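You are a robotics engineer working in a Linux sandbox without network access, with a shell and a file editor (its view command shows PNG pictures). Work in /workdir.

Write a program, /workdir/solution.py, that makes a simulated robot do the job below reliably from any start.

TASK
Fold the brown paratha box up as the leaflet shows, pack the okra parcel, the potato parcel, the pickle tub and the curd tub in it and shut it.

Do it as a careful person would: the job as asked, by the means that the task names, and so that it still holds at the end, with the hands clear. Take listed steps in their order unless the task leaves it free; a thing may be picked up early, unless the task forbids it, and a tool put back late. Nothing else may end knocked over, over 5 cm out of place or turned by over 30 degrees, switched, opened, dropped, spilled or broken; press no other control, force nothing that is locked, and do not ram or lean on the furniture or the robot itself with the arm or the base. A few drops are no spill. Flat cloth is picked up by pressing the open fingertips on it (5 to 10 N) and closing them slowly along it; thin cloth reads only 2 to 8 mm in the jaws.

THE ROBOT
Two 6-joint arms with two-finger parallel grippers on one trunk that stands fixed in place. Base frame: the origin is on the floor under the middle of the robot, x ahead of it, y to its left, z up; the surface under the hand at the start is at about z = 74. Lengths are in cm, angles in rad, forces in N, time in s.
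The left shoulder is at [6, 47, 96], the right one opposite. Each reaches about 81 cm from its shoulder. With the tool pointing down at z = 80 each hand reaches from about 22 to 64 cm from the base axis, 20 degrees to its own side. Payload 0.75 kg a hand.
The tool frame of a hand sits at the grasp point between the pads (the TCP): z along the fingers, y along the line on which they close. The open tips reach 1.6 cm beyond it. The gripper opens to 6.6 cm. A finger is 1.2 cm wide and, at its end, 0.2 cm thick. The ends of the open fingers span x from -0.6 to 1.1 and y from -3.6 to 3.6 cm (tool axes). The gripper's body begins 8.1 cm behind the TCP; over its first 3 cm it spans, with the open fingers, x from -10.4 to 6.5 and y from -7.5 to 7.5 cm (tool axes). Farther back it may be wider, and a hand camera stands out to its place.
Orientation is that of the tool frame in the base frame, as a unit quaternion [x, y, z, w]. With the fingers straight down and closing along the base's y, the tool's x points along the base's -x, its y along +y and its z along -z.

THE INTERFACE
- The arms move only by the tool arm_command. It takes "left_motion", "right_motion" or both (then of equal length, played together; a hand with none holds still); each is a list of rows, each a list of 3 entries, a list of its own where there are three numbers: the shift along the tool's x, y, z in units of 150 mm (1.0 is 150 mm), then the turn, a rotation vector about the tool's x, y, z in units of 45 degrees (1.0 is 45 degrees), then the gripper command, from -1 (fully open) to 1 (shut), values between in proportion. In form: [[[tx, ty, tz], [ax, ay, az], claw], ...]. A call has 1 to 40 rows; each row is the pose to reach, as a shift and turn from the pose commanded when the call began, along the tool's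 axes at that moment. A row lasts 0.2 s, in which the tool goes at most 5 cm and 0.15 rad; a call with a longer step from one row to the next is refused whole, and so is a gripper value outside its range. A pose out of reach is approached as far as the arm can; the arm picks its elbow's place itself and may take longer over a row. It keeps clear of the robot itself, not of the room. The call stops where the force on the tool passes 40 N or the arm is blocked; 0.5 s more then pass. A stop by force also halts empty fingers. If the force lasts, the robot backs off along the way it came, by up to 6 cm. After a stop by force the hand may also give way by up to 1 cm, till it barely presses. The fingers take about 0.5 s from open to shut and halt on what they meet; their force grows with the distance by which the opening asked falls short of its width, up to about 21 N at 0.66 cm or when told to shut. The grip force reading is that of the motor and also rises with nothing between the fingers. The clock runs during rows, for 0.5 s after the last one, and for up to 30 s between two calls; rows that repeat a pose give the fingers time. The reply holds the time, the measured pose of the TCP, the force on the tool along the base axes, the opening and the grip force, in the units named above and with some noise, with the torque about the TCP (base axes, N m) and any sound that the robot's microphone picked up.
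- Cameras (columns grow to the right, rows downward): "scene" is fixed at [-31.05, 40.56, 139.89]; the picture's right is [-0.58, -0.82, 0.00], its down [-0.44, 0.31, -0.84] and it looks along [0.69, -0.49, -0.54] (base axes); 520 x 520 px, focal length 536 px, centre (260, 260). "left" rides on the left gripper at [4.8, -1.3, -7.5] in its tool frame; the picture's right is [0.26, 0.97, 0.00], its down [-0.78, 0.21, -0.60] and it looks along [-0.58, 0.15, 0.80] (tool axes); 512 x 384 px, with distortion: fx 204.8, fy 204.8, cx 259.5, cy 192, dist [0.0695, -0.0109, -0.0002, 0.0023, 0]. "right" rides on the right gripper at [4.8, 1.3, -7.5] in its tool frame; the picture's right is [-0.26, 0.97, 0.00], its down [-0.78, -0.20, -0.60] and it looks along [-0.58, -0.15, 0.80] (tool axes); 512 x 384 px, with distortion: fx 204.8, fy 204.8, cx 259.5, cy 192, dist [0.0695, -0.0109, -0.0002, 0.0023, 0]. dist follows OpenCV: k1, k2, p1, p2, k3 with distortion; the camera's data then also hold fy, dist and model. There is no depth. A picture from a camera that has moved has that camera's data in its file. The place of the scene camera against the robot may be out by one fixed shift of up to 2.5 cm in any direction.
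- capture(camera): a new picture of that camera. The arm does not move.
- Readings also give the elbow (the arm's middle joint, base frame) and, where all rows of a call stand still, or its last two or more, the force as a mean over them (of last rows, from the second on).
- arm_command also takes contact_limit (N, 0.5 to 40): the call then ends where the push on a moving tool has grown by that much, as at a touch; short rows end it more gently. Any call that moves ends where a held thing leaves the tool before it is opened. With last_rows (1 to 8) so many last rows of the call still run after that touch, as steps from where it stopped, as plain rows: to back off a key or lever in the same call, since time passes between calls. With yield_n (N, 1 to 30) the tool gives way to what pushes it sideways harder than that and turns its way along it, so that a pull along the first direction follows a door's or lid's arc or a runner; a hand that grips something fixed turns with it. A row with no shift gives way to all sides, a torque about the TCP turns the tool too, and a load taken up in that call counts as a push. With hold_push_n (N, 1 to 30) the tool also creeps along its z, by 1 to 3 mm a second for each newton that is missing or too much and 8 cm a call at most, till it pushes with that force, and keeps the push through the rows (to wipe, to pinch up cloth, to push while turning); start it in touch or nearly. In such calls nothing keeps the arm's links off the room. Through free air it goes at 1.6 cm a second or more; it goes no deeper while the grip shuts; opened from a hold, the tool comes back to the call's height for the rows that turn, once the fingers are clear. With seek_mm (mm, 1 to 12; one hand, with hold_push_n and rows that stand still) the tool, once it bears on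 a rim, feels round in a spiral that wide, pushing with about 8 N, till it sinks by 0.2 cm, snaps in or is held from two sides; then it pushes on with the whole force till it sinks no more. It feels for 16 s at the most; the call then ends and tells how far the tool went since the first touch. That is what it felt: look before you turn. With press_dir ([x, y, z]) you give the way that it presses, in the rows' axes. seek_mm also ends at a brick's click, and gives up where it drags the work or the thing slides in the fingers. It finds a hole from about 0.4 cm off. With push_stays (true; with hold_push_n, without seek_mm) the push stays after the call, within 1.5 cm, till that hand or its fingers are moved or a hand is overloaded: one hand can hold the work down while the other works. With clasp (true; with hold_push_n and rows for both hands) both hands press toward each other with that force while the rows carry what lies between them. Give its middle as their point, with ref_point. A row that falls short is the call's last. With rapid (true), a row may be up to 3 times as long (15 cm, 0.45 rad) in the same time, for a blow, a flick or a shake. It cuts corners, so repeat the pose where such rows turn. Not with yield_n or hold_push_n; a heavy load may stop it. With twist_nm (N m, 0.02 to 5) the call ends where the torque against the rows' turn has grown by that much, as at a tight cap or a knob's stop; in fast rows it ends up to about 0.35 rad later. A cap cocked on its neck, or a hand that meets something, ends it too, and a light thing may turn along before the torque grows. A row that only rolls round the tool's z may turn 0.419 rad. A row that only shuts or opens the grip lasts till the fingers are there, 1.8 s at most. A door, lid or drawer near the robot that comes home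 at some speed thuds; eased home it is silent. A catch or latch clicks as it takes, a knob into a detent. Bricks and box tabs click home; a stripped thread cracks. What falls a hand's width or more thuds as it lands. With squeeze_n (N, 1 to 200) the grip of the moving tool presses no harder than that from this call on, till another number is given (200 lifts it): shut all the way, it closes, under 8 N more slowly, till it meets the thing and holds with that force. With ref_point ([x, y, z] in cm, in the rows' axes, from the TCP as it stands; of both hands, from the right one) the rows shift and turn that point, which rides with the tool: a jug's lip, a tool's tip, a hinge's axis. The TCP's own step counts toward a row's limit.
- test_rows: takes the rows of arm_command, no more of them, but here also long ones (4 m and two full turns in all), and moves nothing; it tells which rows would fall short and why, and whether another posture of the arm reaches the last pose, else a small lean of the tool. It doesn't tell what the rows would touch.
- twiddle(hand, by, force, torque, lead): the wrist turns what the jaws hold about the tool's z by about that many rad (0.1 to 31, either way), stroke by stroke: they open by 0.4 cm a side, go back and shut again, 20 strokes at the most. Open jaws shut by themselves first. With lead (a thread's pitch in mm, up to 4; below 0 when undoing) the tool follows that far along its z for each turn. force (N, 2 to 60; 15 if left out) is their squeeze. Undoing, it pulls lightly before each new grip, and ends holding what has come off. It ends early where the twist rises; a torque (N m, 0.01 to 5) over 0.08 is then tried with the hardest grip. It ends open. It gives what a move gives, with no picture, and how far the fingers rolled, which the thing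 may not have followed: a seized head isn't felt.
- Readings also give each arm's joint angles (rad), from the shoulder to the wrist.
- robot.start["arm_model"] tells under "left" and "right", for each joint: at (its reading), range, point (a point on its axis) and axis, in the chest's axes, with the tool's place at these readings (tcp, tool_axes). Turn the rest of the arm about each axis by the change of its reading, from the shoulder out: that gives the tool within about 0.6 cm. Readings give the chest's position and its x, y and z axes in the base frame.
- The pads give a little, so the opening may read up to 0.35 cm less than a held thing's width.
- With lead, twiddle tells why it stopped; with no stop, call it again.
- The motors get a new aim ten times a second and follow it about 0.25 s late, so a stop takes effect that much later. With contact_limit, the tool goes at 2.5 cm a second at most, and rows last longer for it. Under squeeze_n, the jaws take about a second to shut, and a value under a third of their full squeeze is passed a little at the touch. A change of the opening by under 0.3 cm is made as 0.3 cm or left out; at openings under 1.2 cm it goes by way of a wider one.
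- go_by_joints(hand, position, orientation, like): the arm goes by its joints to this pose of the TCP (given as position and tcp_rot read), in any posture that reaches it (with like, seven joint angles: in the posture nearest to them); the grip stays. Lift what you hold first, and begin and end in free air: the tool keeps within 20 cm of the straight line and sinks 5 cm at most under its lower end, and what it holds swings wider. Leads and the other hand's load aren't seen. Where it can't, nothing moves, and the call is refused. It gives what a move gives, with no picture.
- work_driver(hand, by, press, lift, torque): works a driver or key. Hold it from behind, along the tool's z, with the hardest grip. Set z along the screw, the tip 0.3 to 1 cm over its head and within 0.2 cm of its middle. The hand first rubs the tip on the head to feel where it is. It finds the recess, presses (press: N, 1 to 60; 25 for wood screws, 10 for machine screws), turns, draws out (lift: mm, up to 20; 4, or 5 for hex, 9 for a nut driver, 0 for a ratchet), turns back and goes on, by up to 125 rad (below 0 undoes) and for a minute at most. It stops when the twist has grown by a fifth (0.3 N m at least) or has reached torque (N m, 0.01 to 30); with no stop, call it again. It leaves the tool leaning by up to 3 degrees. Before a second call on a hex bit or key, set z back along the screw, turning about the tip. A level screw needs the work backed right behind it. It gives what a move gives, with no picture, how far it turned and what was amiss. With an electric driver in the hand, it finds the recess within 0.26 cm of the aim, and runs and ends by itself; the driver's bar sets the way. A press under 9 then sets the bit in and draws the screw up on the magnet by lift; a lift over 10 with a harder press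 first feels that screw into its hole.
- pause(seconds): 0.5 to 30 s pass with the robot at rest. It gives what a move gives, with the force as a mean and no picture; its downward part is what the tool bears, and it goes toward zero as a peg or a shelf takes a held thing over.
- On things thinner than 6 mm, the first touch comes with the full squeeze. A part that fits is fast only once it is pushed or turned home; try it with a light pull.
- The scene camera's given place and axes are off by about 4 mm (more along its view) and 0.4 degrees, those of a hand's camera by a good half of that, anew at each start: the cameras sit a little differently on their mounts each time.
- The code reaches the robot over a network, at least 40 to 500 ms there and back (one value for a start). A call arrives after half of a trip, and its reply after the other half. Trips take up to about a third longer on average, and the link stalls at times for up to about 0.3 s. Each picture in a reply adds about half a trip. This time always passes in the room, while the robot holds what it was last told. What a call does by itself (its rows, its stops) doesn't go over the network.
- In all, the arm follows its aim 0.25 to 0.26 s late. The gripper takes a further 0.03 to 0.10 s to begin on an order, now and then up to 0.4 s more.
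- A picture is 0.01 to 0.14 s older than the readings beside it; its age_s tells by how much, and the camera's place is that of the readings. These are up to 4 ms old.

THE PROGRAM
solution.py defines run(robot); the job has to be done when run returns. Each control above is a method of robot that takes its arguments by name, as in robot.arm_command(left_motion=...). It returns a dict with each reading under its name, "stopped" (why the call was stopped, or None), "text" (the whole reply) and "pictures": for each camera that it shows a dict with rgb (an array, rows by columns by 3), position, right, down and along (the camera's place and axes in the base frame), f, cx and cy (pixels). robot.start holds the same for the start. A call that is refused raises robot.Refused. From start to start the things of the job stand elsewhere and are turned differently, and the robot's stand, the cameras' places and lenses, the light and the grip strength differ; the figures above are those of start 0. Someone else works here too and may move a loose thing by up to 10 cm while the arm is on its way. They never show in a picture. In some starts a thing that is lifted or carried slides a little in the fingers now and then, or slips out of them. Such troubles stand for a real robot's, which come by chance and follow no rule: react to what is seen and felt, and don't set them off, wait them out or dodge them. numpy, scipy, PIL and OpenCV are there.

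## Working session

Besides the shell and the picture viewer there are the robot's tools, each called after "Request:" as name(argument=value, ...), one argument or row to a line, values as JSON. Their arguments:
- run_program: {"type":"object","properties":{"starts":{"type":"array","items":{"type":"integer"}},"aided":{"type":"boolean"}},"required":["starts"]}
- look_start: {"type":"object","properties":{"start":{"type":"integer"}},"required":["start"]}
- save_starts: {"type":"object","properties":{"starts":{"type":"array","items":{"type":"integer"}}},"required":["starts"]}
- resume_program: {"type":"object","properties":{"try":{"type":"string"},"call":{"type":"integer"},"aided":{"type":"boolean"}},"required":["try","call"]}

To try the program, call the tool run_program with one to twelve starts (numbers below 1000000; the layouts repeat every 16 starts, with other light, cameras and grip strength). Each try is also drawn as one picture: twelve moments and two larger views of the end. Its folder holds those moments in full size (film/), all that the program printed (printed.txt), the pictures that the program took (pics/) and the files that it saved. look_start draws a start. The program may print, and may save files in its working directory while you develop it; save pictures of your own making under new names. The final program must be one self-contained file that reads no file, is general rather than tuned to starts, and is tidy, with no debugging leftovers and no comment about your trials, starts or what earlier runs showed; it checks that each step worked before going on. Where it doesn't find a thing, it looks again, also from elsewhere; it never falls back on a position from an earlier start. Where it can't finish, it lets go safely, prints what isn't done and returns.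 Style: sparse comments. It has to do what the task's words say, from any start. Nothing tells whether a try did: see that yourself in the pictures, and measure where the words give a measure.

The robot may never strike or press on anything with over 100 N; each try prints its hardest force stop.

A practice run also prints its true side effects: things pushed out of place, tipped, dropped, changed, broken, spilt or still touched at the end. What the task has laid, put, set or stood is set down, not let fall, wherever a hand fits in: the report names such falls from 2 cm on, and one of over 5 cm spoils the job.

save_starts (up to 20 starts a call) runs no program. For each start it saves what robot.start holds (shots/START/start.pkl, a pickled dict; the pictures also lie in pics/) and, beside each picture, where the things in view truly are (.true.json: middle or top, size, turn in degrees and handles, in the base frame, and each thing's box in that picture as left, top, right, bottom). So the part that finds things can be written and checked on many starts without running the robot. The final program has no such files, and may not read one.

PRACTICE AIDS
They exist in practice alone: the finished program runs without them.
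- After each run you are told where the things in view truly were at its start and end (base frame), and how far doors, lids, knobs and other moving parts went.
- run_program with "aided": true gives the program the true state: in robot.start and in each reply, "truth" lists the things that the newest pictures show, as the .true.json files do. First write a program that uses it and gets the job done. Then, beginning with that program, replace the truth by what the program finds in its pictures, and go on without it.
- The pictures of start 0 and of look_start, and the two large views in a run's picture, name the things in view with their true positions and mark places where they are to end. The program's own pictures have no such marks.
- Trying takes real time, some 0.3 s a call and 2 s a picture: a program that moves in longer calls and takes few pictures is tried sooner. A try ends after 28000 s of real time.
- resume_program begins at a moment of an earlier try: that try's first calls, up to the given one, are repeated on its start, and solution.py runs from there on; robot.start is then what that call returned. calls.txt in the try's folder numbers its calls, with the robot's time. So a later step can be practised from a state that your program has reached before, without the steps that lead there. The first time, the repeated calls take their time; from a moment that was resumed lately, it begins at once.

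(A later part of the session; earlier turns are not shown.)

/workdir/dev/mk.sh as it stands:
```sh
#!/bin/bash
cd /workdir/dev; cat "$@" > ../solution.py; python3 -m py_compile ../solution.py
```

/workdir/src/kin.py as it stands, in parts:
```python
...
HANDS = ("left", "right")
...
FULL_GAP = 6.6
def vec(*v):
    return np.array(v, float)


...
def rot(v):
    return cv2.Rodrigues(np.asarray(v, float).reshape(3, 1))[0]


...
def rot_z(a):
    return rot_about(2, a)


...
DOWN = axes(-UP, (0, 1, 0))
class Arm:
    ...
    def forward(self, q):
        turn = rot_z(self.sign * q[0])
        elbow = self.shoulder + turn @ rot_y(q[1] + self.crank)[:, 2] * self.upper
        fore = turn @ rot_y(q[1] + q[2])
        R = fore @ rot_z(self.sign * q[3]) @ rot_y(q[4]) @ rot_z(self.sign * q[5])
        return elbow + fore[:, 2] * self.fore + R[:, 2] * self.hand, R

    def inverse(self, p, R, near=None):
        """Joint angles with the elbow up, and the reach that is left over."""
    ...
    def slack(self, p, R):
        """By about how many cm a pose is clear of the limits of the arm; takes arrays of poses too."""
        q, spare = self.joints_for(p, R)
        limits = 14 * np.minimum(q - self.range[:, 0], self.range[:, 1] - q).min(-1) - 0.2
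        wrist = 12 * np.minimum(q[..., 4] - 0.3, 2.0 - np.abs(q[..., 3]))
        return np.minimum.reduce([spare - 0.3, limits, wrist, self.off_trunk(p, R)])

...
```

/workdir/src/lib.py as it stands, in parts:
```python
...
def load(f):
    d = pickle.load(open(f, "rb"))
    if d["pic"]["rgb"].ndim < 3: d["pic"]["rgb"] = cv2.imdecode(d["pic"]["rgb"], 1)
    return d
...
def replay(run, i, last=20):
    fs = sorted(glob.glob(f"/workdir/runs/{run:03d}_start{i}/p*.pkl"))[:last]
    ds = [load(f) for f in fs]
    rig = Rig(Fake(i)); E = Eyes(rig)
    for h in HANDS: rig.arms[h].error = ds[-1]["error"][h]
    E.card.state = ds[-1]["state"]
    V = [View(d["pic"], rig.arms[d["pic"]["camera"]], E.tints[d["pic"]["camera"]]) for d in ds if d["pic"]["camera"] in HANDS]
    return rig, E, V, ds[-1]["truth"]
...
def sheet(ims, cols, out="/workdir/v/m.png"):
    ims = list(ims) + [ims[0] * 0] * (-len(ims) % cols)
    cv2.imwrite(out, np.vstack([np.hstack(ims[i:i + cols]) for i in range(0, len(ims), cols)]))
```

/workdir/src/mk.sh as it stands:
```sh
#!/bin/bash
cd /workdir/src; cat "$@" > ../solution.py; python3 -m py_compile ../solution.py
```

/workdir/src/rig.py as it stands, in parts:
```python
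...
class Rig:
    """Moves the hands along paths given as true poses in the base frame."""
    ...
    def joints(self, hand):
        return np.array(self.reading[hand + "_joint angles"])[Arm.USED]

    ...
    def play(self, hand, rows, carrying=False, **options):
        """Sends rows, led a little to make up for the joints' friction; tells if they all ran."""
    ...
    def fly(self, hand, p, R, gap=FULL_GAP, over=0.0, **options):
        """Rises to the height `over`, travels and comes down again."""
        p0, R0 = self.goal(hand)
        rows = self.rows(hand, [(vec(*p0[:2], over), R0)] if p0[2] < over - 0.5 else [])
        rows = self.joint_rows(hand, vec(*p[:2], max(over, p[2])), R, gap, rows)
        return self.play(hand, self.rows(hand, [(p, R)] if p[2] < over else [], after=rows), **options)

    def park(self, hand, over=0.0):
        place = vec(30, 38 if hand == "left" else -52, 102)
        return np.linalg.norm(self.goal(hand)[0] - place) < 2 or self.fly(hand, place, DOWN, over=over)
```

```bash
cd /workdir/src; cat > t13.py <<'EOF'
from lib import *
ims=[]
for a in sys.argv[1].split(","):
    run,i,n=map(int,a.split(":"))
    f=sorted(glob.glob(f"/workdir/runs/{run:03d}_start{i}/p*.pkl"),key=lambda f:abs(int(f[-8:-4])-int(n)))[0]
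    im=load(f)["pic"]["rgb"][::-1,::-1,::-1].copy(); s=float(sys.argv[3]) if len(sys.argv)>3 else 1
    im=cv2.resize(im,None,fx=s,fy=s,interpolation=cv2.INTER_CUBIC); cv2.putText(im,"%d:%s"%(i,f[-8:-4]),(5,20),0,0.6,(255,255,0),2); ims.append(im)
sheet(ims,int(sys.argv[2]) if len(sys.argv)>2 else 3)
EOF
python3 t13.py 65:6:630,65:11:575,65:13:812,65:2:620,65:7:748,65:3:740 3; ./lg.py 65 13 800 812 llw,lf,rlw,bw,l | cut -c1-150; ./lg.py 65 7 742 754 llw,lf,rlw,bw,l | cut -c1-150;  ./lg.py 65 2 616 624 llw,lf,rlw,bw,l | cut -c1-150
```

```text
SEE 800 r share 0.96 [ 44.22 -10.84] -17 err [0.82 0.36] 0.2 lfe=68/81 rfe=76/86 rlw=88/88
PLAN 800 fold the right lid wing here (0, 0) slack 0.8 room 2.6
801 r6 -7.5,-25.5,2.5 e-0.1,0.0,0.1 F1,1,2 g4.51/0  | 43.4,-11.2 -17 llw=95 lf=62 rlw=88
802 r3 -6.8,-25.4,2.3 e-0.0,0.1,0.1 F-1,-2,1 g4.51/0  | 43.4,-11.2 -16 llw=95 lf=62 rlw=88
803 r2 -6.8,-25.4,1.7 e-0.1,0.0,-0.1 F-2,-2,2 g4.51/0  | 43.4,-11.2 -16 llw=95 lf=62 rlw=88
804 r2 -6.7,-25.3,1.6 e0.0,0.1,-0.1 F-3,-3,12 g4.5/0  | 43.4,-11.2 -16 llw=95 lf=62 rlw=88
TAKE 804 right lid wing rest 88 inside 4.2 depth 4.54 skew 0
805 r8 -5.9,-25.4,2.4 e0.2,0.1,-0.1 F-2,-0,22 g4.42/0  | 43.4,-11.2 -16 llw=95 lf=62 rlw=105
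806 r4 -5.1,-25.4,2.5 e0.2,0.0,-0.2 F-5,-1,27 g3.9/0  | 43.4,-11.2 -16 llw=95 lf=62 rlw=120
807 r4 -4.6,-25.5,2.3 e-0.0,-0.0,-0.3 F-4,-1,24 g3.15/0  | 43.4,-11.2 -16 llw=95 lf=62 rlw=132
808 r4 -4.4,-25.5,2.1 e-0.1,-0.0,-0.2 F-5,0,27 g2.58/0  | 43.4,-11.2 -16 llw=95 lf=62 rlw=140
809 r4 -4.0,-25.5,1.7 e-0.1,-0.1,-0.3 F-5,-0,27 g1.66/0  | 43.2,-11.2 -16 llw=95 lf=62 rlw=156
810 r4 -3.7,-25.5,1.5 e-0.3,-0.2,-0.3 F-7,-1,26 g1.06/0  | 43.0,-11.2 -16 llw=95 lf=62 rlw=166
811 r4 -3.5,-25.5,1.3 e-0.5,-0.2,-0.1 F-6,-2,31 g0.53/6  | 42.9,-11.2 -16 llw=95 lf=62 rlw=172
BEND 811 to 175
812 r27 -3.6,-25.5,1.5 e-4.2,-0.2,-17.1 F-0,-0,0 g0.54/10 STOP2:force | 42.8,-11.2 -16 1 llw=95 lf=62 rlw=172
BALK 812 [' File "solution.py", line 998, in carry_out', ' work.do(*option)', ' ~~~~~~~^^^^^^^^^', ' File "solution.py", line 1073, in do']
742 r4 -7.1,-26.2,1.5 e-0.2,-0.1,-0.6 F-4,1,25 g1.68/0  | 46.0,-15.9 -12 llw=91 lf=68 rlw=128
743 r4 -6.9,-26.2,1.3 e-0.3,-0.1,-0.5 F-4,-1,28 g1.07/0  | 46.0,-15.9 -12 llw=91 lf=68 rlw=139
744 r4 -6.8,-26.3,1.2 e-0.2,-0.1,-0.5 F-3,1,26 g0.69/0  | 46.0,-15.9 -12 llw=91 lf=68 rlw=154
745 r4 -6.8,-26.3,1.1 e-0.3,-0.1,-0.4 F-6,0,28 g0.64/15  | 46.0,-15.9 -12 llw=91 lf=68 rlw=155
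746 r4 -6.8,-26.3,1.1 e-0.5,-0.1,-0.3 F-7,-1,30 g0.64/15  | 46.0,-15.9 -12 llw=91 lf=68 rlw=155
BEND 746 to 175
747 r26 -9.7,-25.9,18.1 e-0.3,-0.9,-0.4 F-4,-2,-2 g6.52/0  | 54.1,-18.9 -12 62 bw=-4 llw=91 l=-6 lf=68 rlw=88
SEE 748 r share 0.17 [ 59.63 -15.06] -24 err [5.63 3.74] -13.0 l=-0/-6 lfe=65/77 rlw=84/88
749 r12 -4.9,-26.2,23.7 e0.6,-0.4,-0.3 F2,-4,-2 g6.52/0  | 65.5,-31.0 -89 52 bw=5 llw=91 l=6 lf=68 rlw=88
SEE 750 r share 0.27 [ 59.31 -28.98] -39 err [-6.09 2.12] 49.6 bw=-0/6 l=-0/6 lfe=65/77 rlw=68/88
751 r4 -7.5,-21.9,24.0 e0.8,-0.5,-0.0 F-1,-8,-2 g6.53/0  | 72.5,-29.6 -68 45 bw=14 llw=91 l=42 lf=68 rlw=88
SEE 752 r share 0.19 [ 51.12 -30.68] -41 err [-21.48 -1.08] 26.9 bw=-0/14 l=-0/42 lfe=65/77 rlw=97/88
753 r7 6.7,-24.3,23.8 e0.5,0.5,-0.2 F-7,3,1 g6.52/0  | 62.7,-20.8 -115 75 bw=-1 llw=91 l=12 lf=68 rlw=88
SEE 754 r share 0.04 [ 39.81 -30.33] 12 err [-22.89 -9.43] 128.3 l=-0/12 lfe=65/77 rlw=97/88
FAIL 754 lid_flaps Trouble('the box was lost from sight')
BALK 754 [' File "solution.py", line 966, in hover', ' self.watch(hand)', ' ~~~~~~~~~~^^^^^^', ' File "solution.py", line 941, in watch']
PLAN 754 set the back ears square here (-35, -12, 25) slack -13.2 room 2.6 -> [ 37. -17. -4.01] (0, 0, 1)
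616 r4 7.1,-25.9,1.9 e-0.2,0.2,-0.3 F5,-0,26 g2.31/0  | 39.4,-16.1 -26 1 llw=122 lf=1
617 r4 6.8,-25.9,1.6 e-0.3,0.2,-0.3 F3,-2,23 g1.37/0  | 39.4,-16.1 -26 1 llw=138 lf=1
618 r4 6.7,-25.9,1.5 e-0.2,0.2,-0.3 F5,0,27 g1.09/0  | 39.4,-16.1 -26 1 llw=147 lf=1
619 r4 6.6,-25.9,1.4 e-0.2,0.3,-0.2 F2,0,25 g0.79/32  | 39.4,-16.1 -26 1 llw=156 lf=1
620 r4 6.6,-25.9,1.4 e-0.1,0.2,-0.1 F4,-1,32 g0.77/34  | 39.4,-16.1 -26 1 llw=156 lf=1
BEND 620 to 172
621 r25 6.8,-25.9,1.7 e5.4,0.3,-16.8 F-3,-1,10 g1.68/0 STOP2:force | 39.4,-16.1 -26 1 llw=132 lf=1
BALK 621 [' File "solution.py", line 998, in carry_out', ' work.do(*option)', ' ~~~~~~~^^^^^^^^^', ' File "solution.py", line 1073, in do']
622 r3 7.1,-26.0,2.2 e0.5,0.0,0.5 F3,-4,17 g3.0/0  | 39.6,-16.1 -26 1 llw=115 lf=1
623 r6 7.5,-26.0,11.0 e-0.2,-0.4,-0.1 F0,-0,-4 g3.23/0  | 36.1,-14.3 -26 2 llw=90 l=1 MOVED okra parcel [43.8, 4.2, 75.6] y86 t0 MOVED pickle tub [32.
PLAN 623 fold the left lid wing here (10, 0) slack 1.8 room -0.2
624 r12 4.9,-26.5,18.4 e-0.2,-0.1,-0.1 F-0,0,-3 g6.53/0  | 36.1,-14.3 -26 2 llw=90 l=1
```

View /workdir/v/m.png

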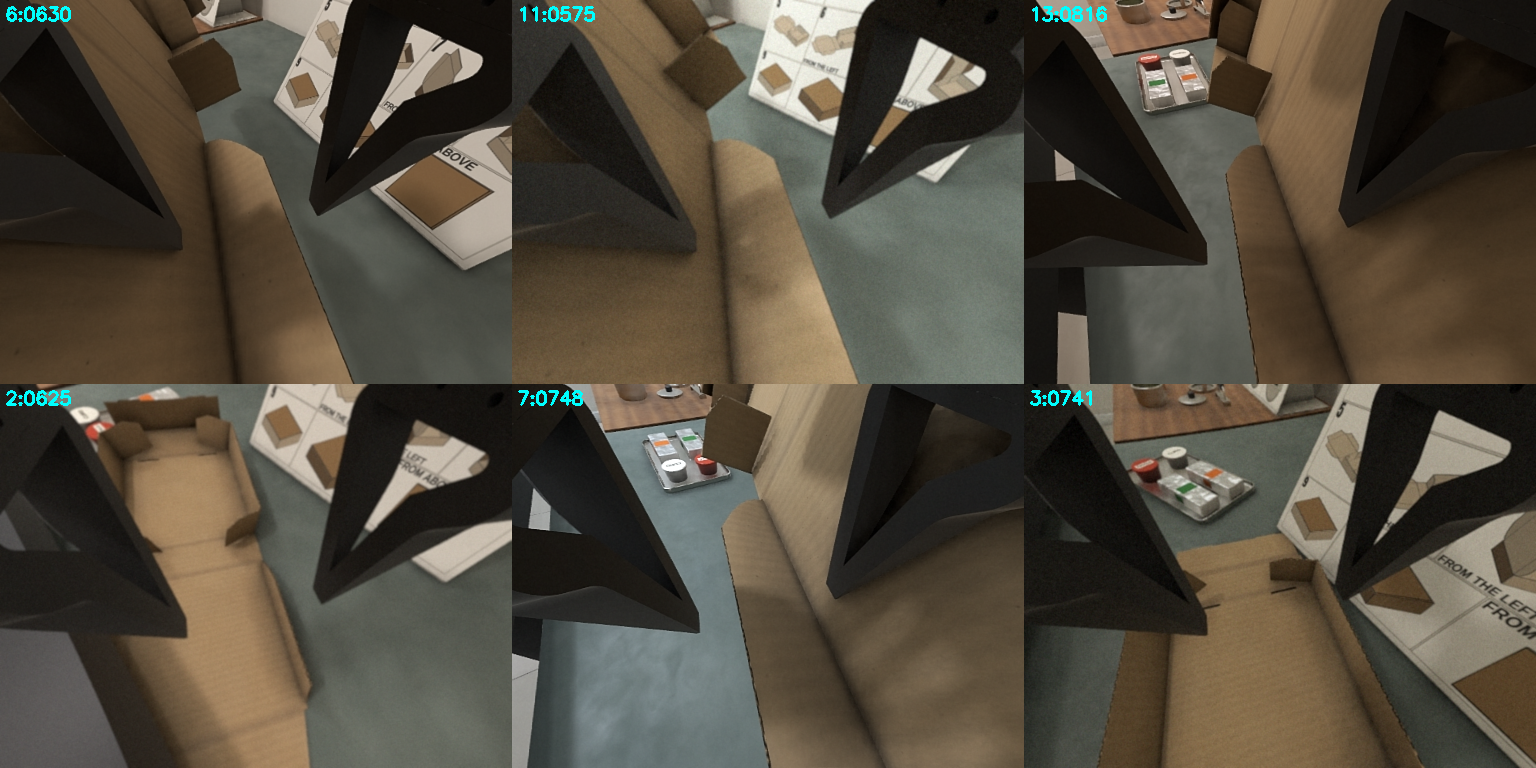

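```bash
cd /workdir/src; cat > /tmp/fid.py <<'EOF'

import pickle
def run(robot):
    Rig.FRICTION = np.zeros(6)
    rig = Rig(robot); out = []; rng = np.random.default_rng(1)
    def note(hand, tag):
        r = rig.reading
        out.append((hand, tag, rig.target[hand].copy(), rig.joints(hand), np.array(r[hand + "_position"]), np.array(r[hand + "_ft_force"]), np.array(r[hand + "_torque"]), r["time"]))
    for hand in HANDS[::-1]:
        rig.park(HANDS[hand == "left"])
        arm = rig.arms[hand]
        ys = (-45, -30, -15, 0, 12) if hand == "right" else (35, 20, 5, -5, -10)
        for i, y in enumerate(ys):
            for j, (x, z) in enumerate(((28, 90), (42, 88))):
                for _ in range(200):
                    R = rot_z(rng.uniform(-1.2, 1.2)) @ rot(np.r_[rng.uniform(-0.6, 0.6, 2), 0]) @ DOWN
                    p = vec(x, y, z)
                    if arm.slack(p, R) > 1.2 and (p + R @ vec(0, 0, -20))[0] < 48: break
                else: continue
                rig.fly(hand, p, R); note(hand, "fly")
                q = rig.target[hand].copy()
                s = rng.choice([-1, 1], 6) * vec(0.04, 0.04, 0.04, 0.05, 0.05, 0.05)
                if arm.inverse(*arm.forward(q + s))[1] < 0.5 or arm.inverse(*arm.forward(q - s))[1] < 0.5: s[2] = abs(s[2]) * 0.5
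                def to(*qs): return rig.play(hand, [(v, FULL_GAP, np.zeros(6)) for v in qs])
                to(q + s / 2, q + s, q + s, q + s / 2, q); note(hand, ("back", s))
                to(q - s / 2, q - s, q - s, q - s / 2, q); note(hand, ("back", -s))
                if (i + j) % 3 == 0:
                    to(q, q, q, q, q); note(hand, "wait")
                    for k in range(1, 9):
                        to(q - s * k / 8); note(hand, "step")
        pickle.dump(out, open("fid.pkl", "wb"))
EOF
./mk.sh kin.py rig.py /tmp/fid.py
```

```text
(no output)
```

Request:
run_program(
  starts=[0,2,5,6,7,10],
  aided=true,
)

```text
start 0: the program ran to its end; ended at 166 s after 116 calls; force stops 0; side effects: none; picture: runs/066_start0/film.png
truly, at the start (base frame, cm): brown paratha box middle [30.2, -18.8, 74.1], turned 143.0 degrees; okra parcel middle [43.9, 25.2, 75.6], turned -124.0 degrees; brown paratha box inside top [30.2, -18.9, 74.2], turned 143.0 degrees; potato parcel middle [40.2, 19.5, 75.6], turned -122.0 degrees; pickle tub middle [54.4, 18.8, 75.8], turned -123.0 degrees; curd tub middle [50.5, 12.7, 75.8], turned -123.0 degrees; brown paratha box front wall middle [37.8, -8.8, 74.1], turned to -0.0 degrees (shut 90.0, open 0.0); brown paratha box wall top middle [39.5, -6.5, 74.1], turned to -0.0 degrees (shut 90.0, open 0.0); brown paratha box inner wall middle [41.1, -4.2, 74.1], turned to -0.0 degrees (shut 90.0, open 0.0); brown paratha box right front ear middle [28.1, -1.4, 74.1], turned to -0.0 degrees (shut 90.0, open 0.0); order tray middle [46.1, 19.8, 74.6], turned -123.0 degrees; brown paratha box right side middle [20.5, -11.5, 74.1], turned to 0.0 degrees (shut 90.0, open 0.0); brown paratha box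 left front ear middle [47.6, -16.0, 74.1], turned to -0.0 degrees (shut 90.0, open 0.0); brown paratha box left side middle [40.0, -26.1, 74.1], turned to -0.0 degrees (shut 90.0, open 0.0); brown paratha box back wall middle [22.7, -28.9, 74.1], turned to -0.0 degrees (shut 90.0, open 0.0); brown paratha box left back ear middle [32.5, -36.1, 74.1], turned to 0.0 degrees (shut 90.0, open 0.0)
truly, at the end (base frame, cm): brown paratha box middle [30.2, -18.8, 74.1], turned 143.0 degrees; okra parcel middle [43.9, 25.2, 75.6], turned -124.0 degrees; brown paratha box inside top [30.2, -18.9, 74.2], turned 143.0 degrees; potato parcel middle [40.2, 19.5, 75.6], turned -122.0 degrees; pickle tub middle [54.4, 18.8, 75.8], turned -123.0 degrees; curd tub middle [50.5, 12.7, 75.8], turned -123.0 degrees; brown paratha box wall top middle [39.5, -6.5, 74.1], turned to -0.0 degrees (shut 90.0, open 0.0); brown paratha box front wall middle [37.8, -8.8, 74.1], turned to -0.0 degrees (shut 90.0, open 0.0); brown paratha box inner wall middle [41.1, -4.2, 74.1], turned to -0.0 degrees (shut 90.0, open 0.0); brown paratha box left front ear middle [47.6, -16.0, 74.1], turned to -0.0 degrees (shut 90.0, open 0.0); brown paratha box right front ear middle [28.1, -1.4, 74.1], turned to -0.0 degrees (shut 90.0, open 0.0); brown paratha box left side middle [40.0, -26.1, 74.1], turned to -0.0 degrees (shut 90.0, open 0.0); brown paratha box right side middle [20.5, -11.5, 74.1], turned to 0.0 degrees (shut 90.0, open 0.0); leaflet middle [65.1, -26.7, 87.3], turned -83.0 degrees; brown paratha box left lid wing middle [24.3, -45.8, 74.1], turned to 0.0 degrees (shut 90.0, open 0.0); brown paratha box back wall middle [22.7, -28.9, 74.1], turned to -0.0 degrees (shut 90.0, open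 0.0)
truly, parts that move: brown paratha box front wall turns from 90 (shut) to 0 (open) degrees: -0 at the start, -0 to -0 on the way, -0 at the end; brown paratha box wall top turns from 90 (shut) to 0 (open) degrees: -0 at the start, -0 to -0 on the way, -0 at the end; brown paratha box inner wall turns from 90 (shut) to 0 (open) degrees: -0 at the start, -0 to -0 on the way, -0 at the end; brown paratha box right front ear turns from 90 (shut) to 0 (open) degrees: -0 at the start, -0 to -0 on the way, -0 at the end; brown paratha box right side turns from 90 (shut) to 0 (open) degrees: 0 at the start, 0 to 0 on the way, 0 at the end; brown paratha box left front ear turns from 90 (shut) to 0 (open) degrees: -0 at the start, -0 to -0 on the way, -0 at the end; brown paratha box left side turns from 90 (shut) to 0 (open) degrees: -0 at the start, -0 to -0 on the way, -0 at the end; brown paratha box back wall turns from 90 (shut) to 0 (open) degrees: -0 at the start, -0 to -0 on the way, -0 at the end

start 2: the program ran to its end; ended at 203 s after 116 calls; force stops 0; side effects: none; picture: runs/066_start2/film.png
truly, at the start (base frame, cm): brown paratha box middle [34.7, -37.1, 74.1], turned -177.0 degrees; okra parcel middle [44.2, 1.4, 75.6], turned 99.0 degrees; brown paratha box inside top [34.7, -37.2, 74.2], turned -177.0 degrees; potato parcel middle [43.0, 8.1, 75.6], turned 101.0 degrees; pickle tub middle [32.1, -1.0, 75.8], turned 100.0 degrees; curd tub middle [30.8, 6.1, 75.8], turned 100.0 degrees; order tray middle [38.9, 3.9, 74.6], turned 100.0 degrees; brown paratha box front wall middle [34.0, -24.6, 74.1], turned to -0.0 degrees (shut 90.0, open 0.0); brown paratha box wall top middle [33.9, -21.7, 74.1], turned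 to -0.0 degrees (shut 90.0, open 0.0); brown paratha box inner wall middle [33.7, -18.9, 74.1], turned to -0.0 degrees (shut 90.0, open 0.0); brown paratha box right front ear middle [21.9, -25.2, 74.1], turned to -0.0 degrees (shut 90.0, open 0.0); brown paratha box right side middle [22.5, -37.8, 74.1], turned to 0.0 degrees (shut 90.0, open 0.0); brown paratha box left front ear middle [46.2, -23.8, 74.1], turned to -0.0 degrees (shut 90.0, open 0.0); brown paratha box left side middle [46.9, -36.5, 74.1], turned to 0.0 degrees (shut 90.0, open 0.0); brown paratha box back wall middle [35.4, -49.7, 74.1], turned to -0.0 degrees (shut 90.0, open 0.0); brown paratha box right back ear middle [23.3, -50.3, 74.1], turned to 0.0 degrees (shut 90.0, open 0.0)
truly, at the end (base frame, cm): brown paratha box middle [34.7, -37.1, 74.1], turned -177.0 degrees; okra parcel middle [44.2, 1.4, 75.6], turned 99.0 degrees; brown paratha box inside top [34.7, -37.2, 74.2], turned -177.0 degrees; potato parcel middle [43.0, 8.1, 75.6], turned 101.0 degrees; pickle tub middle [32.1, -1.0, 75.8], turned 100.0 degrees; curd tub middle [30.8, 6.1, 75.8], turned 100.0 degrees; brown paratha box inner wall middle [33.7, -18.9, 74.1], turned to -0.0 degrees (shut 90.0, open 0.0); brown paratha box wall top middle [33.9, -21.7, 74.1], turned to -0.0 degrees (shut 90.0, open 0.0); brown paratha box left front ear middle [46.2, -23.8, 74.1], turned to -0.0 degrees (shut 90.0, open 0.0); order tray middle [38.9, 3.9, 74.6], turned 100.0 degrees; brown paratha box front wall middle [34.0, -24.6, 74.1], turned to -0.0 degrees (shut 90.0, open 0.0); brown paratha box right front ear middle [21.9, -25.2, 74.1], turned to -0.0 degrees (shut 90.0, open 0.0); brown paratha box back wall middle [35.4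, -49.7, 74.1], turned to -0.0 degrees (shut 90.0, open 0.0); brown paratha box right back ear middle [23.3, -50.3, 74.1], turned to 0.0 degrees (shut 90.0, open 0.0); brown paratha box left side middle [46.9, -36.5, 74.1], turned to 0.0 degrees (shut 90.0, open 0.0); leaflet middle [64.8, -30.0, 87.3], turned -89.0 degrees
truly, parts that move: brown paratha box front wall turns from 90 (shut) to 0 (open) degrees: -0 at the start, -0 to -0 on the way, -0 at the end; brown paratha box wall top turns from 90 (shut) to 0 (open) degrees: -0 at the start, -0 to -0 on the way, -0 at the end; brown paratha box inner wall turns from 90 (shut) to 0 (open) degrees: -0 at the start, -0 to -0 on the way, -0 at the end; brown paratha box right front ear turns from 90 (shut) to 0 (open) degrees: -0 at the start, -0 to -0 on the way, -0 at the end; brown paratha box right side turns from 90 (shut) to 0 (open) degrees: 0 at the start, 0 to 0 on the way, 0 at the end; brown paratha box left front ear turns from 90 (shut) to 0 (open) degrees: -0 at the start, -0 to -0 on the way, -0 at the end; brown paratha box left side turns from 90 (shut) to 0 (open) degrees: 0 at the start, 0 to 0 on the way, 0 at the end; brown paratha box back wall turns from 90 (shut) to 0 (open) degrees: -0 at the start, -0 to -0 on the way, -0 at the end

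start 5: the program ran to its end; ended at 168 s after 116 calls; force stops 0; side effects: none; picture: runs/066_start5/film.png
truly, at the start (base frame, cm): brown paratha box middle [49.7, -27.2, 74.1], turned -171.0 degrees; okra parcel middle [58.0, 9.8, 75.6], turned 136.0 degrees; brown paratha box inside top [49.8, -27.4, 74.2], turned -171.0 degrees; potato parcel middle [53.0, 14.4, 75.6], turned 138.0 degrees; pickle tub middle [49.8, 0.6, 75.8], turned 137.0 degrees; curd tub middle [44.5, 5.5, 75.8], turned 137.0 degrees; brown paratha box right front ear middle [35.7, -16.7, 74.1], turned to -0.0 degrees (shut 90.0, open 0.0); brown paratha box right side middle [37.7, -29.2, 74.1], turned to 0.0 degrees (shut 90.0, open 0.0); brown paratha box front wall middle [47.7, -14.8, 74.1], turned to -0.0 degrees (shut 90.0, open 0.0); brown paratha box wall top middle [47.3, -12.0, 74.1], turned to -0.0 degrees (shut 90.0, open 0.0); brown paratha box inner wall middle [46.8, -9.3, 74.1], turned to -0.0 degrees (shut 90.0, open 0.0); order tray middle [52.2, 8.6, 74.6], turned 137.0 degrees; brown paratha box right back ear middle [39.7, -41.5, 74.1], turned to 0.0 degrees (shut 90.0, open 0.0); brown paratha box back wall middle [51.7, -39.7, 74.1], turned to -0.0 degrees (shut 90.0, open 0.0); brown paratha box left front ear middle [59.8, -12.8, 74.1], turned to -0.0 degrees (shut 90.0, open 0.0); brown paratha box left side middle [61.8, -25.3, 74.1], turned to 0.0 degrees (shut 90.0, open 0.0)
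truly, at the end (base frame, cm): brown paratha box middle [49.7, -27.2, 74.1], turned -171.0 degrees; okra parcel middle [58.0, 9.8, 75.6], turned 136.0 degrees; brown paratha box inside top [49.8, -27.4, 74.2], turned -171.0 degrees; potato parcel middle [53.0, 14.4, 75.6], turned 138.0 degrees; pickle tub middle [49.8, 0.6, 75.8], turned 137.0 degrees; curd tub middle [44.5, 5.5, 75.8], turned 137.0 degrees; brown paratha box inner wall middle [46.8, -9.3, 74.1], turned to -0.0 degrees (shut 90.0, open 0.0); brown paratha box wall top middle [47.3, -12.0, 74.1], turned to -0.0 degrees (shut 90.0, open 0.0); brown paratha box front wall middle [47.7, -14.8, 74.1], turned to -0.0 degrees (shut 90.0, open 0.0); brown paratha box right front ear middle [35.7, -16.7, 74.1], turned to -0.0 degrees (shut 90.0, open 0.0); brown paratha box right side middle [37.7, -29.2, 74.1], turned to 0.0 degrees (shut 90.0, open 0.0); order tray middle [52.2, 8.6, 74.6], turned 137.0 degrees; brown paratha box left side middle [61.8, -25.3, 74.1], turned to 0.0 degrees (shut 90.0, open 0.0); brown paratha box right lid wing middle [42.5, -53.9, 74.1], turned to 0.0 degrees (shut 90.0, open 0.0); brown paratha box right back ear middle [39.7, -41.5, 74.1], turned to 0.0 degrees (shut 90.0, open 0.0); brown paratha box back wall middle [51.7, -39.7, 74.1], turned to -0.0 degrees (shut 90.0, open 0.0)
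truly, parts that move: brown paratha box right front ear turns from 90 (shut) to 0 (open) degrees: -0 at the start, -0 to -0 on the way, -0 at the end; brown paratha box right side turns from 90 (shut) to 0 (open) degrees: 0 at the start, 0 to 0 on the way, 0 at the end; brown paratha box front wall turns from 90 (shut) to 0 (open) degrees: -0 at the start, -0 to -0 on the way, -0 at the end; brown paratha box wall top turns from 90 (shut) to 0 (open) degrees: -0 at the start, -0 to -0 on the way, -0 at the end; brown paratha box inner wall turns from 90 (shut) to 0 (open) degrees: -0 at the start, -0 to -0 on the way, -0 at the end; brown paratha box right back ear turns from 90 (shut) to 0 (open) degrees: 0 at the start, 0 to 0 on the way, 0 at the end; brown paratha box back wall turns from 90 (shut) to 0 (open) degrees: -0 at the start, -0 to -0 on the way, -0 at the end; brown paratha box left front ear turns from 90 (shut) to 0 (open) degrees: -0 at the start, -0 to -0 on the way, -0 at the end

start 6: the program ran to its end; ended at 175 s after 116 calls; force stops 0; side effects: none; picture: runs/066_start6/film.png
truly, at the start (base frame, cm): brown paratha box middle [38.6, -13.0, 74.1], turned 173.0 degrees; okra parcel middle [44.7, 30.8, 75.6], turned -138.0 degrees; brown paratha box inside top [38.6, -13.2, 74.2], turned 173.0 degrees; potato parcel middle [39.7, 26.2, 75.6], turned -136.0 degrees; pickle tub middle [53.2, 21.9, 75.8], turned -137.0 degrees; curd tub middle [47.9, 17.0, 75.8], turned -137.0 degrees; order tray middle [45.5, 25.0, 74.6], turned -137.0 degrees; brown paratha box inner wall middle [40.8, 5.0, 74.1], turned to -0.0 degrees (shut 90.0, open 0.0); brown paratha box wall top middle [40.4, 2.3, 74.1], turned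 to -0.0 degrees (shut 90.0, open 0.0); brown paratha box right side middle [26.5, -11.6, 74.1], turned to 0.0 degrees (shut 90.0, open 0.0); brown paratha box front wall middle [40.1, -0.6, 74.1], turned to -0.0 degrees (shut 90.0, open 0.0); brown paratha box right front ear middle [28.0, 1.0, 74.1], turned to -0.0 degrees (shut 90.0, open 0.0); brown paratha box right back ear middle [25.0, -24.0, 74.1], turned to 0.0 degrees (shut 90.0, open 0.0); brown paratha box left front ear middle [52.2, -1.9, 74.1], turned to -0.0 degrees (shut 90.0, open 0.0); brown paratha box back wall middle [37.1, -25.5, 74.1], turned to -0.0 degrees (shut 90.0, open 0.0); brown paratha box left side middle [50.7, -14.5, 74.1], turned to 0.0 degrees (shut 90.0, open 0.0)
truly, at the end (base frame, cm): brown paratha box middle [38.6, -13.0, 74.1], turned 173.0 degrees; okra parcel middle [44.7, 30.8, 75.6], turned -138.0 degrees; brown paratha box inside top [38.6, -13.2, 74.2], turned 173.0 degrees; potato parcel middle [39.7, 26.2, 75.6], turned -136.0 degrees; pickle tub middle [53.2, 21.9, 75.8], turned -137.0 degrees; curd tub middle [47.9, 17.0, 75.8], turned -137.0 degrees; brown paratha box left side middle [50.7, -14.5, 74.1], turned to 0.0 degrees (shut 90.0, open 0.0); brown paratha box front wall middle [40.1, -0.6, 74.1], turned to -0.0 degrees (shut 90.0, open 0.0); brown paratha box wall top middle [40.4, 2.3, 74.1], turned to -0.0 degrees (shut 90.0, open 0.0); brown paratha box left front ear middle [52.2, -1.9, 74.1], turned to -0.0 degrees (shut 90.0, open 0.0); brown paratha box right side middle [26.5, -11.6, 74.1], turned to 0.0 degrees (shut 90.0, open 0.0); brown paratha box back wall middle [37.1, -25.5, 74.1], turned to -0.0 degrees (shut 90.0, open 0.0); brown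 paratha box inner wall middle [40.8, 5.0, 74.1], turned to -0.0 degrees (shut 90.0, open 0.0); brown paratha box right front ear middle [28.0, 1.0, 74.1], turned to -0.0 degrees (shut 90.0, open 0.0); leaflet middle [64.3, -18.0, 87.3], turned -98.0 degrees; brown paratha box right back ear middle [25.0, -24.0, 74.1], turned to 0.0 degrees (shut 90.0, open 0.0)
truly, parts that move: brown paratha box inner wall turns from 90 (shut) to 0 (open) degrees: -0 at the start, -0 to -0 on the way, -0 at the end; brown paratha box wall top turns from 90 (shut) to 0 (open) degrees: -0 at the start, -0 to -0 on the way, -0 at the end; brown paratha box right side turns from 90 (shut) to 0 (open) degrees: 0 at the start, 0 to 0 on the way, 0 at the end; brown paratha box front wall turns from 90 (shut) to 0 (open) degrees: -0 at the start, -0 to -0 on the way, -0 at the end; brown paratha box right front ear turns from 90 (shut) to 0 (open) degrees: -0 at the start, -0 to -0 on the way, -0 at the end; brown paratha box right back ear turns from 90 (shut) to 0 (open) degrees: 0 at the start, 0 to 0 on the way, 0 at the end; brown paratha box left front ear turns from 90 (shut) to 0 (open) degrees: -0 at the start, -0 to -0 on the way, -0 at the end; brown paratha box back wall turns from 90 (shut) to 0 (open) degrees: -0 at the start, -0 to -0 on the way, -0 at the end

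start 7: the program ran to its end; ended at 166 s after 116 calls; force stops 0; side effects: none; picture: runs/066_start7/film.png
truly, at the start (base frame, cm): brown paratha box middle [33.8, -26.0, 74.1], turned 155.0 degrees; okra parcel middle [48.6, 15.2, 75.6], turned 179.0 degrees; brown paratha box inside top [33.8, -26.1, 74.2], turned 155.0 degrees; potato parcel middle [41.8, 15.3, 75.6], turned -179.0 degrees; pickle tub middle [48.7, 2.9, 75.8], turned 180.0 degrees; curd tub middle [41.5, 3.0, 75.8], turned 180.0 degrees; order tray middle [45.2, 10.5, 74.6], turned 180.0 degrees; brown paratha box right front ear middle [28.1, -9.4, 74.1], turned to -0.0 degrees (shut 90.0, open 0.0); brown paratha box front wall middle [39.1, -14.6, 74.1], turned to -0.0 degrees (shut 90.0, open 0.0); brown paratha box wall top middle [40.3, -12.0, 74.1], turned to -0.0 degrees (shut 90.0, open 0.0); brown paratha box right side middle [22.7, -20.9, 74.1], turned to 0.0 degrees (shut 90.0, open 0.0); brown paratha box inner wall middle [41.5, -9.5, 74.1], turned to -0.0 degrees (shut 90.0, open 0.0); brown paratha box left front ear middle [50.2, -19.6, 74.1], turned to -0.0 degrees (shut 90.0, open 0.0); brown paratha box left side middle [44.9, -31.1, 74.1], turned to -0.0 degrees (shut 90.0, open 0.0); brown paratha box right back ear middle [17.5, -32.2, 74.1], turned to 0.0 degrees (shut 90.0, open 0.0); brown paratha box back wall middle [28.5, -37.4, 74.1], turned to -0.0 degrees (shut 90.0, open 0.0)
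truly, at the end (base frame, cm): brown paratha box middle [33.8, -26.0, 74.1], turned 155.0 degrees; okra parcel middle [48.6, 15.2, 75.6], turned 179.0 degrees; brown paratha box inside top [33.8, -26.1, 74.2], turned 155.0 degrees; potato parcel middle [41.8, 15.3, 75.6], turned -179.0 degrees; pickle tub middle [48.7, 2.9, 75.8], turned 180.0 degrees; curd tub middle [41.5, 3.0, 75.8], turned 180.0 degrees; brown paratha box inner wall middle [41.5, -9.5, 74.1], turned to -0.0 degrees (shut 90.0, open 0.0); brown paratha box wall top middle [40.3, -12.0, 74.1], turned to -0.0 degrees (shut 90.0, open 0.0); brown paratha box front wall middle [39.1, -14.6, 74.1], turned to -0.0 degrees (shut 90.0, open 0.0); brown paratha box left front ear middle [50.2, -19.6, 74.1], turned to -0.0 degrees (shut 90.0, open 0.0); brown paratha box right front ear middle [28.1, -9.4, 74.1], turned to -0.0 degrees (shut 90.0, open 0.0); order tray middle [45.2, 10.5, 74.6], turned 180.0 degrees; brown paratha box left side middle [44.9, -31.1, 74.1], turned to -0.0 degrees (shut 90.0, open 0.0); brown paratha box right side middle [22.7, -20.9, 74.1], turned to 0.0 degrees (shut 90.0, open 0.0); brown paratha box left lid wing middle [33.5, -53.6, 74.1], turned to 0.0 degrees (shut 90.0, open 0.0); brown paratha box lid middle [23.4, -48.5, 74.1], turned to -0.0 degrees (shut 90.0, open 0.0)
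truly, parts that move: brown paratha box right front ear turns from 90 (shut) to 0 (open) degrees: -0 at the start, -0 to -0 on the way, -0 at the end; brown paratha box front wall turns from 90 (shut) to 0 (open) degrees: -0 at the start, -0 to -0 on the way, -0 at the end; brown paratha box wall top turns from 90 (shut) to 0 (open) degrees: -0 at the start, -0 to -0 on the way, -0 at the end; brown paratha box right side turns from 90 (shut) to 0 (open) degrees: 0 at the start, 0 to 0 on the way, 0 at the end; brown paratha box inner wall turns from 90 (shut) to 0 (open) degrees: -0 at the start, -0 to -0 on the way, -0 at the end; brown paratha box left front ear turns from 90 (shut) to 0 (open) degrees: -0 at the start, -0 to -0 on the way, -0 at the end; brown paratha box left side turns from 90 (shut) to 0 (open) degrees: -0 at the start, -0 to -0 on the way, -0 at the end; brown paratha box right back ear turns from 90 (shut) to 0 (open) degrees: 0 at the start, 0 to 0 on the way, 0 at the end

start 10: the program ran to its end; ended at 163 s after 116 calls; force stops 0; side effects: none; picture: runs/066_start10/film.png
truly, at the start (base frame, cm): brown paratha box middle [33.2, -27.6, 74.1], turned 152.0 degrees; okra parcel middle [41.5, 15.9, 75.6], turned -102.0 degrees; brown paratha box inside top [33.1, -27.7, 74.2], turned 152.0 degrees; potato parcel middle [40.1, 9.2, 75.6], turned -100.0 degrees; pickle tub middle [53.6, 13.6, 75.8], turned -101.0 degrees; curd tub middle [52.1, 6.6, 75.8], turned -101.0 degrees; order tray middle [45.5, 11.6, 74.6], turned -101.0 degrees; brown paratha box front wall middle [39.0, -16.5, 74.1], turned to -0.0 degrees (shut 90.0, open 0.0); brown paratha box wall top middle [40.4, -14.0, 74.1], turned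 to -0.0 degrees (shut 90.0, open 0.0); brown paratha box inner wall middle [41.7, -11.5, 74.1], turned to -0.0 degrees (shut 90.0, open 0.0); brown paratha box right front ear middle [28.3, -10.7, 74.1], turned to -0.0 degrees (shut 90.0, open 0.0); brown paratha box right side middle [22.4, -21.9, 74.1], turned to 0.0 degrees (shut 90.0, open 0.0); brown paratha box left front ear middle [49.8, -22.1, 74.1], turned to -0.0 degrees (shut 90.0, open 0.0); brown paratha box left side middle [43.9, -33.3, 74.1], turned to 0.0 degrees (shut 90.0, open 0.0); brown paratha box back wall middle [27.3, -38.7, 74.1], turned to -0.0 degrees (shut 90.0, open 0.0); leaflet middle [64.9, -34.0, 87.3], turned -104.0 degrees
truly, at the end (base frame, cm): brown paratha box middle [33.2, -27.6, 74.1], turned 152.0 degrees; okra parcel middle [41.5, 15.9, 75.6], turned -102.0 degrees; brown paratha box inside top [33.1, -27.7, 74.2], turned 152.0 degrees; potato parcel middle [40.1, 9.2, 75.6], turned -100.0 degrees; pickle tub middle [53.6, 13.6, 75.8], turned -101.0 degrees; curd tub middle [52.1, 6.6, 75.8], turned -101.0 degrees; brown paratha box inner wall middle [41.7, -11.5, 74.1], turned to -0.0 degrees (shut 90.0, open 0.0); brown paratha box wall top middle [40.4, -14.0, 74.1], turned to -0.0 degrees (shut 90.0, open 0.0); brown paratha box front wall middle [39.0, -16.5, 74.1], turned to -0.0 degrees (shut 90.0, open 0.0); brown paratha box right front ear middle [28.3, -10.7, 74.1], turned to -0.0 degrees (shut 90.0, open 0.0); brown paratha box left front ear middle [49.8, -22.1, 74.1], turned to -0.0 degrees (shut 90.0, open 0.0); order tray middle [45.5, 11.6, 74.6], turned -101.0 degrees; brown paratha box right side middle [22.4, -21.9, 74.1], turned to 0.0 degrees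 (shut 90.0, open 0.0); brown paratha box left side middle [43.9, -33.3, 74.1], turned to 0.0 degrees (shut 90.0, open 0.0); brown paratha box left lid wing middle [31.4, -55.1, 74.1], turned to 0.0 degrees (shut 90.0, open 0.0); brown paratha box lid middle [21.6, -49.5, 74.1], turned to 0.0 degrees (shut 90.0, open 0.0)
truly, parts that move: brown paratha box front wall turns from 90 (shut) to 0 (open) degrees: -0 at the start, -0 to -0 on the way, -0 at the end; brown paratha box wall top turns from 90 (shut) to 0 (open) degrees: -0 at the start, -0 to -0 on the way, -0 at the end; brown paratha box inner wall turns from 90 (shut) to 0 (open) degrees: -0 at the start, -0 to -0 on the way, -0 at the end; brown paratha box right front ear turns from 90 (shut) to 0 (open) degrees: -0 at the start, -0 to -0 on the way, -0 at the end; brown paratha box right side turns from 90 (shut) to 0 (open) degrees: 0 at the start, 0 to 0 on the way, 0 at the end; brown paratha box left front ear turns from 90 (shut) to 0 (open) degrees: -0 at the start, -0 to -0 on the way, -0 at the end; brown paratha box left side turns from 90 (shut) to 0 (open) degrees: 0 at the start, 0 to 0 on the way, 0 at the end; brown paratha box back wall turns from 90 (shut) to 0 (open) degrees: -0 at the start, -0 to -0 on the way, -0 at the end
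```

Request:
run_program(
  starts=[13],
  aided=true,
)

```text
start 13: the program ran to its end; ended at 190 s after 116 calls; force stops 0; side effects: none; picture: runs/067_start13/film.png
truly, at the start (base frame, cm): brown paratha box middle [39.3, -15.7, 74.1], turned -170.0 degrees; okra parcel middle [36.0, 13.5, 75.7], turned -9.0 degrees; brown paratha box inside top [39.3, -15.8, 74.2], turned -170.0 degrees; potato parcel middle [42.7, 12.6, 75.7], turned -7.0 degrees; pickle tub middle [37.4, 25.7, 75.8], turned -8.0 degrees; curd tub middle [44.6, 24.8, 75.8], turned -8.0 degrees; brown paratha box right front ear middle [25.2, -5.2, 74.1], turned to -0.0 degrees (shut 90.0, open 0.0); brown paratha box front wall middle [37.2, -3.3, 74.1], turned to 0.1 degrees (shut 90.0, open 0.0); brown paratha box right side middle [27.2, -17.7, 74.1], turned to -0.0 degrees (shut 90.0, open 0.0); brown paratha box wall top middle [36.7, -0.5, 74.1], turned to -0.1 degrees (shut 90.0, open 0.0); order tray middle [40.0, 17.8, 74.8], turned -8.0 degrees; brown paratha box inner wall middle [36.3, 2.3, 74.1], turned to -0.1 degrees (shut 90.0, open 0.0); brown paratha box left front ear middle [49.2, -1.2, 74.1], turned to -0.0 degrees (shut 90.0, open 0.0); brown paratha box right back ear middle [29.3, -30.0, 74.1], turned to -0.0 degrees (shut 90.0, open 0.0); brown paratha box left side middle [51.3, -13.7, 74.1], turned to 0.0 degrees (shut 90.0, open 0.0); brown paratha box back wall middle [41.4, -28.1, 74.1], turned to 0.0 degrees (shut 90.0, open 0.0)
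truly, at the end (base frame, cm): brown paratha box middle [39.3, -15.7, 74.1], turned -170.0 degrees; okra parcel middle [36.0, 13.5, 75.7], turned -9.0 degrees; brown paratha box inside top [39.3, -15.8, 74.2], turned -170.0 degrees; potato parcel middle [42.7, 12.6, 75.7], turned -7.0 degrees; pickle tub middle [37.4, 25.7, 75.8], turned -8.0 degrees; curd tub middle [44.6, 24.8, 75.8], turned -8.0 degrees; brown paratha box front wall middle [37.2, -3.3, 74.1], turned to 0.1 degrees (shut 90.0, open 0.0); brown paratha box left side middle [51.3, -13.7, 74.1], turned to 0.0 degrees (shut 90.0, open 0.0); brown paratha box wall top middle [36.7, -0.5, 74.1], turned to -0.1 degrees (shut 90.0, open 0.0); brown paratha box left front ear middle [49.2, -1.2, 74.1], turned to -0.0 degrees (shut 90.0, open 0.0); brown paratha box inner wall middle [36.3, 2.3, 74.1], turned to -0.1 degrees (shut 90.0, open 0.0); brown paratha box right side middle [27.2, -17.7, 74.1], turned to -0.0 degrees (shut 90.0, open 0.0); brown paratha box back wall middle [41.4, -28.1, 74.1], turned to 0.0 degrees (shut 90.0, open 0.0); brown paratha box right back ear middle [29.3, -30.0, 74.1], turned to -0.0 degrees (shut 90.0, open 0.0); brown paratha box right lid wing middle [32.3, -42.4, 74.1], turned to 0.0 degrees (shut 90.0, open 0.0); order tray middle [40.0, 17.8, 74.8], turned -8.0 degrees
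truly, parts that move: brown paratha box right front ear turns from 90 (shut) to 0 (open) degrees: -0 at the start, -0 to -0 on the way, -0 at the end; brown paratha box front wall turns from 90 (shut) to 0 (open) degrees: 0.1 at the start, 0.1 to 0.1 on the way, 0.1 at the end; brown paratha box right side turns from 90 (shut) to 0 (open) degrees: -0 at the start, -0 to -0 on the way, -0 at the end; brown paratha box wall top turns from 90 (shut) to 0 (open) degrees: -0.1 at the start, -0.1 to -0.1 on the way, -0.1 at the end; brown paratha box inner wall turns from 90 (shut) to 0 (open) degrees: -0.1 at the start, -0.1 to -0.1 on the way, -0.1 at the end; brown paratha box left front ear turns from 90 (shut) to 0 (open) degrees: -0 at the start, -0 to -0 on the way, -0 at the end; brown paratha box right back ear turns from 90 (shut) to 0 (open) degrees: -0 at the start, -0 to -0 on the way, -0 at the end; brown paratha box left side turns from 90 (shut) to 0 (open) degrees: 0 at the start, 0 to 0 on the way, 0 at the end
```

```bash
cd /workdir/runs; ls -ld --time-style=full-iso 066_start0/* 067*/* | cut -c30-
```

```text
604 1970-01-01 00:00:00.000000000 +0000 066_start0/calls.txt
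596 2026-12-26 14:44:02.823242442 +0000 066_start0/fid.pkl
096 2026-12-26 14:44:16.606726533 +0000 066_start0/film
009 1970-01-01 00:00:00.000000000 +0000 066_start0/film.png
096 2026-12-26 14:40:29.420491942 +0000 066_start0/pics
  0 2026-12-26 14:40:29.409678943 +0000 066_start0/printed.txt
526 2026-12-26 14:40:28.656327828 +0000 066_start0/solution.py
613 1970-01-01 00:00:00.000000000 +0000 067_start13/calls.txt
596 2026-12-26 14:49:30.110737992 +0000 067_start13/fid.pkl
096 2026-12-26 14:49:41.942738424 +0000 067_start13/film
050 1970-01-01 00:00:00.000000000 +0000 067_start13/film.png
096 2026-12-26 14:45:35.487501759 +0000 067_start13/pics
  0 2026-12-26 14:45:35.472155530 +0000 067_start13/printed.txt
526 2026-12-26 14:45:34.926787843 +0000 067_start13/solution.py
```

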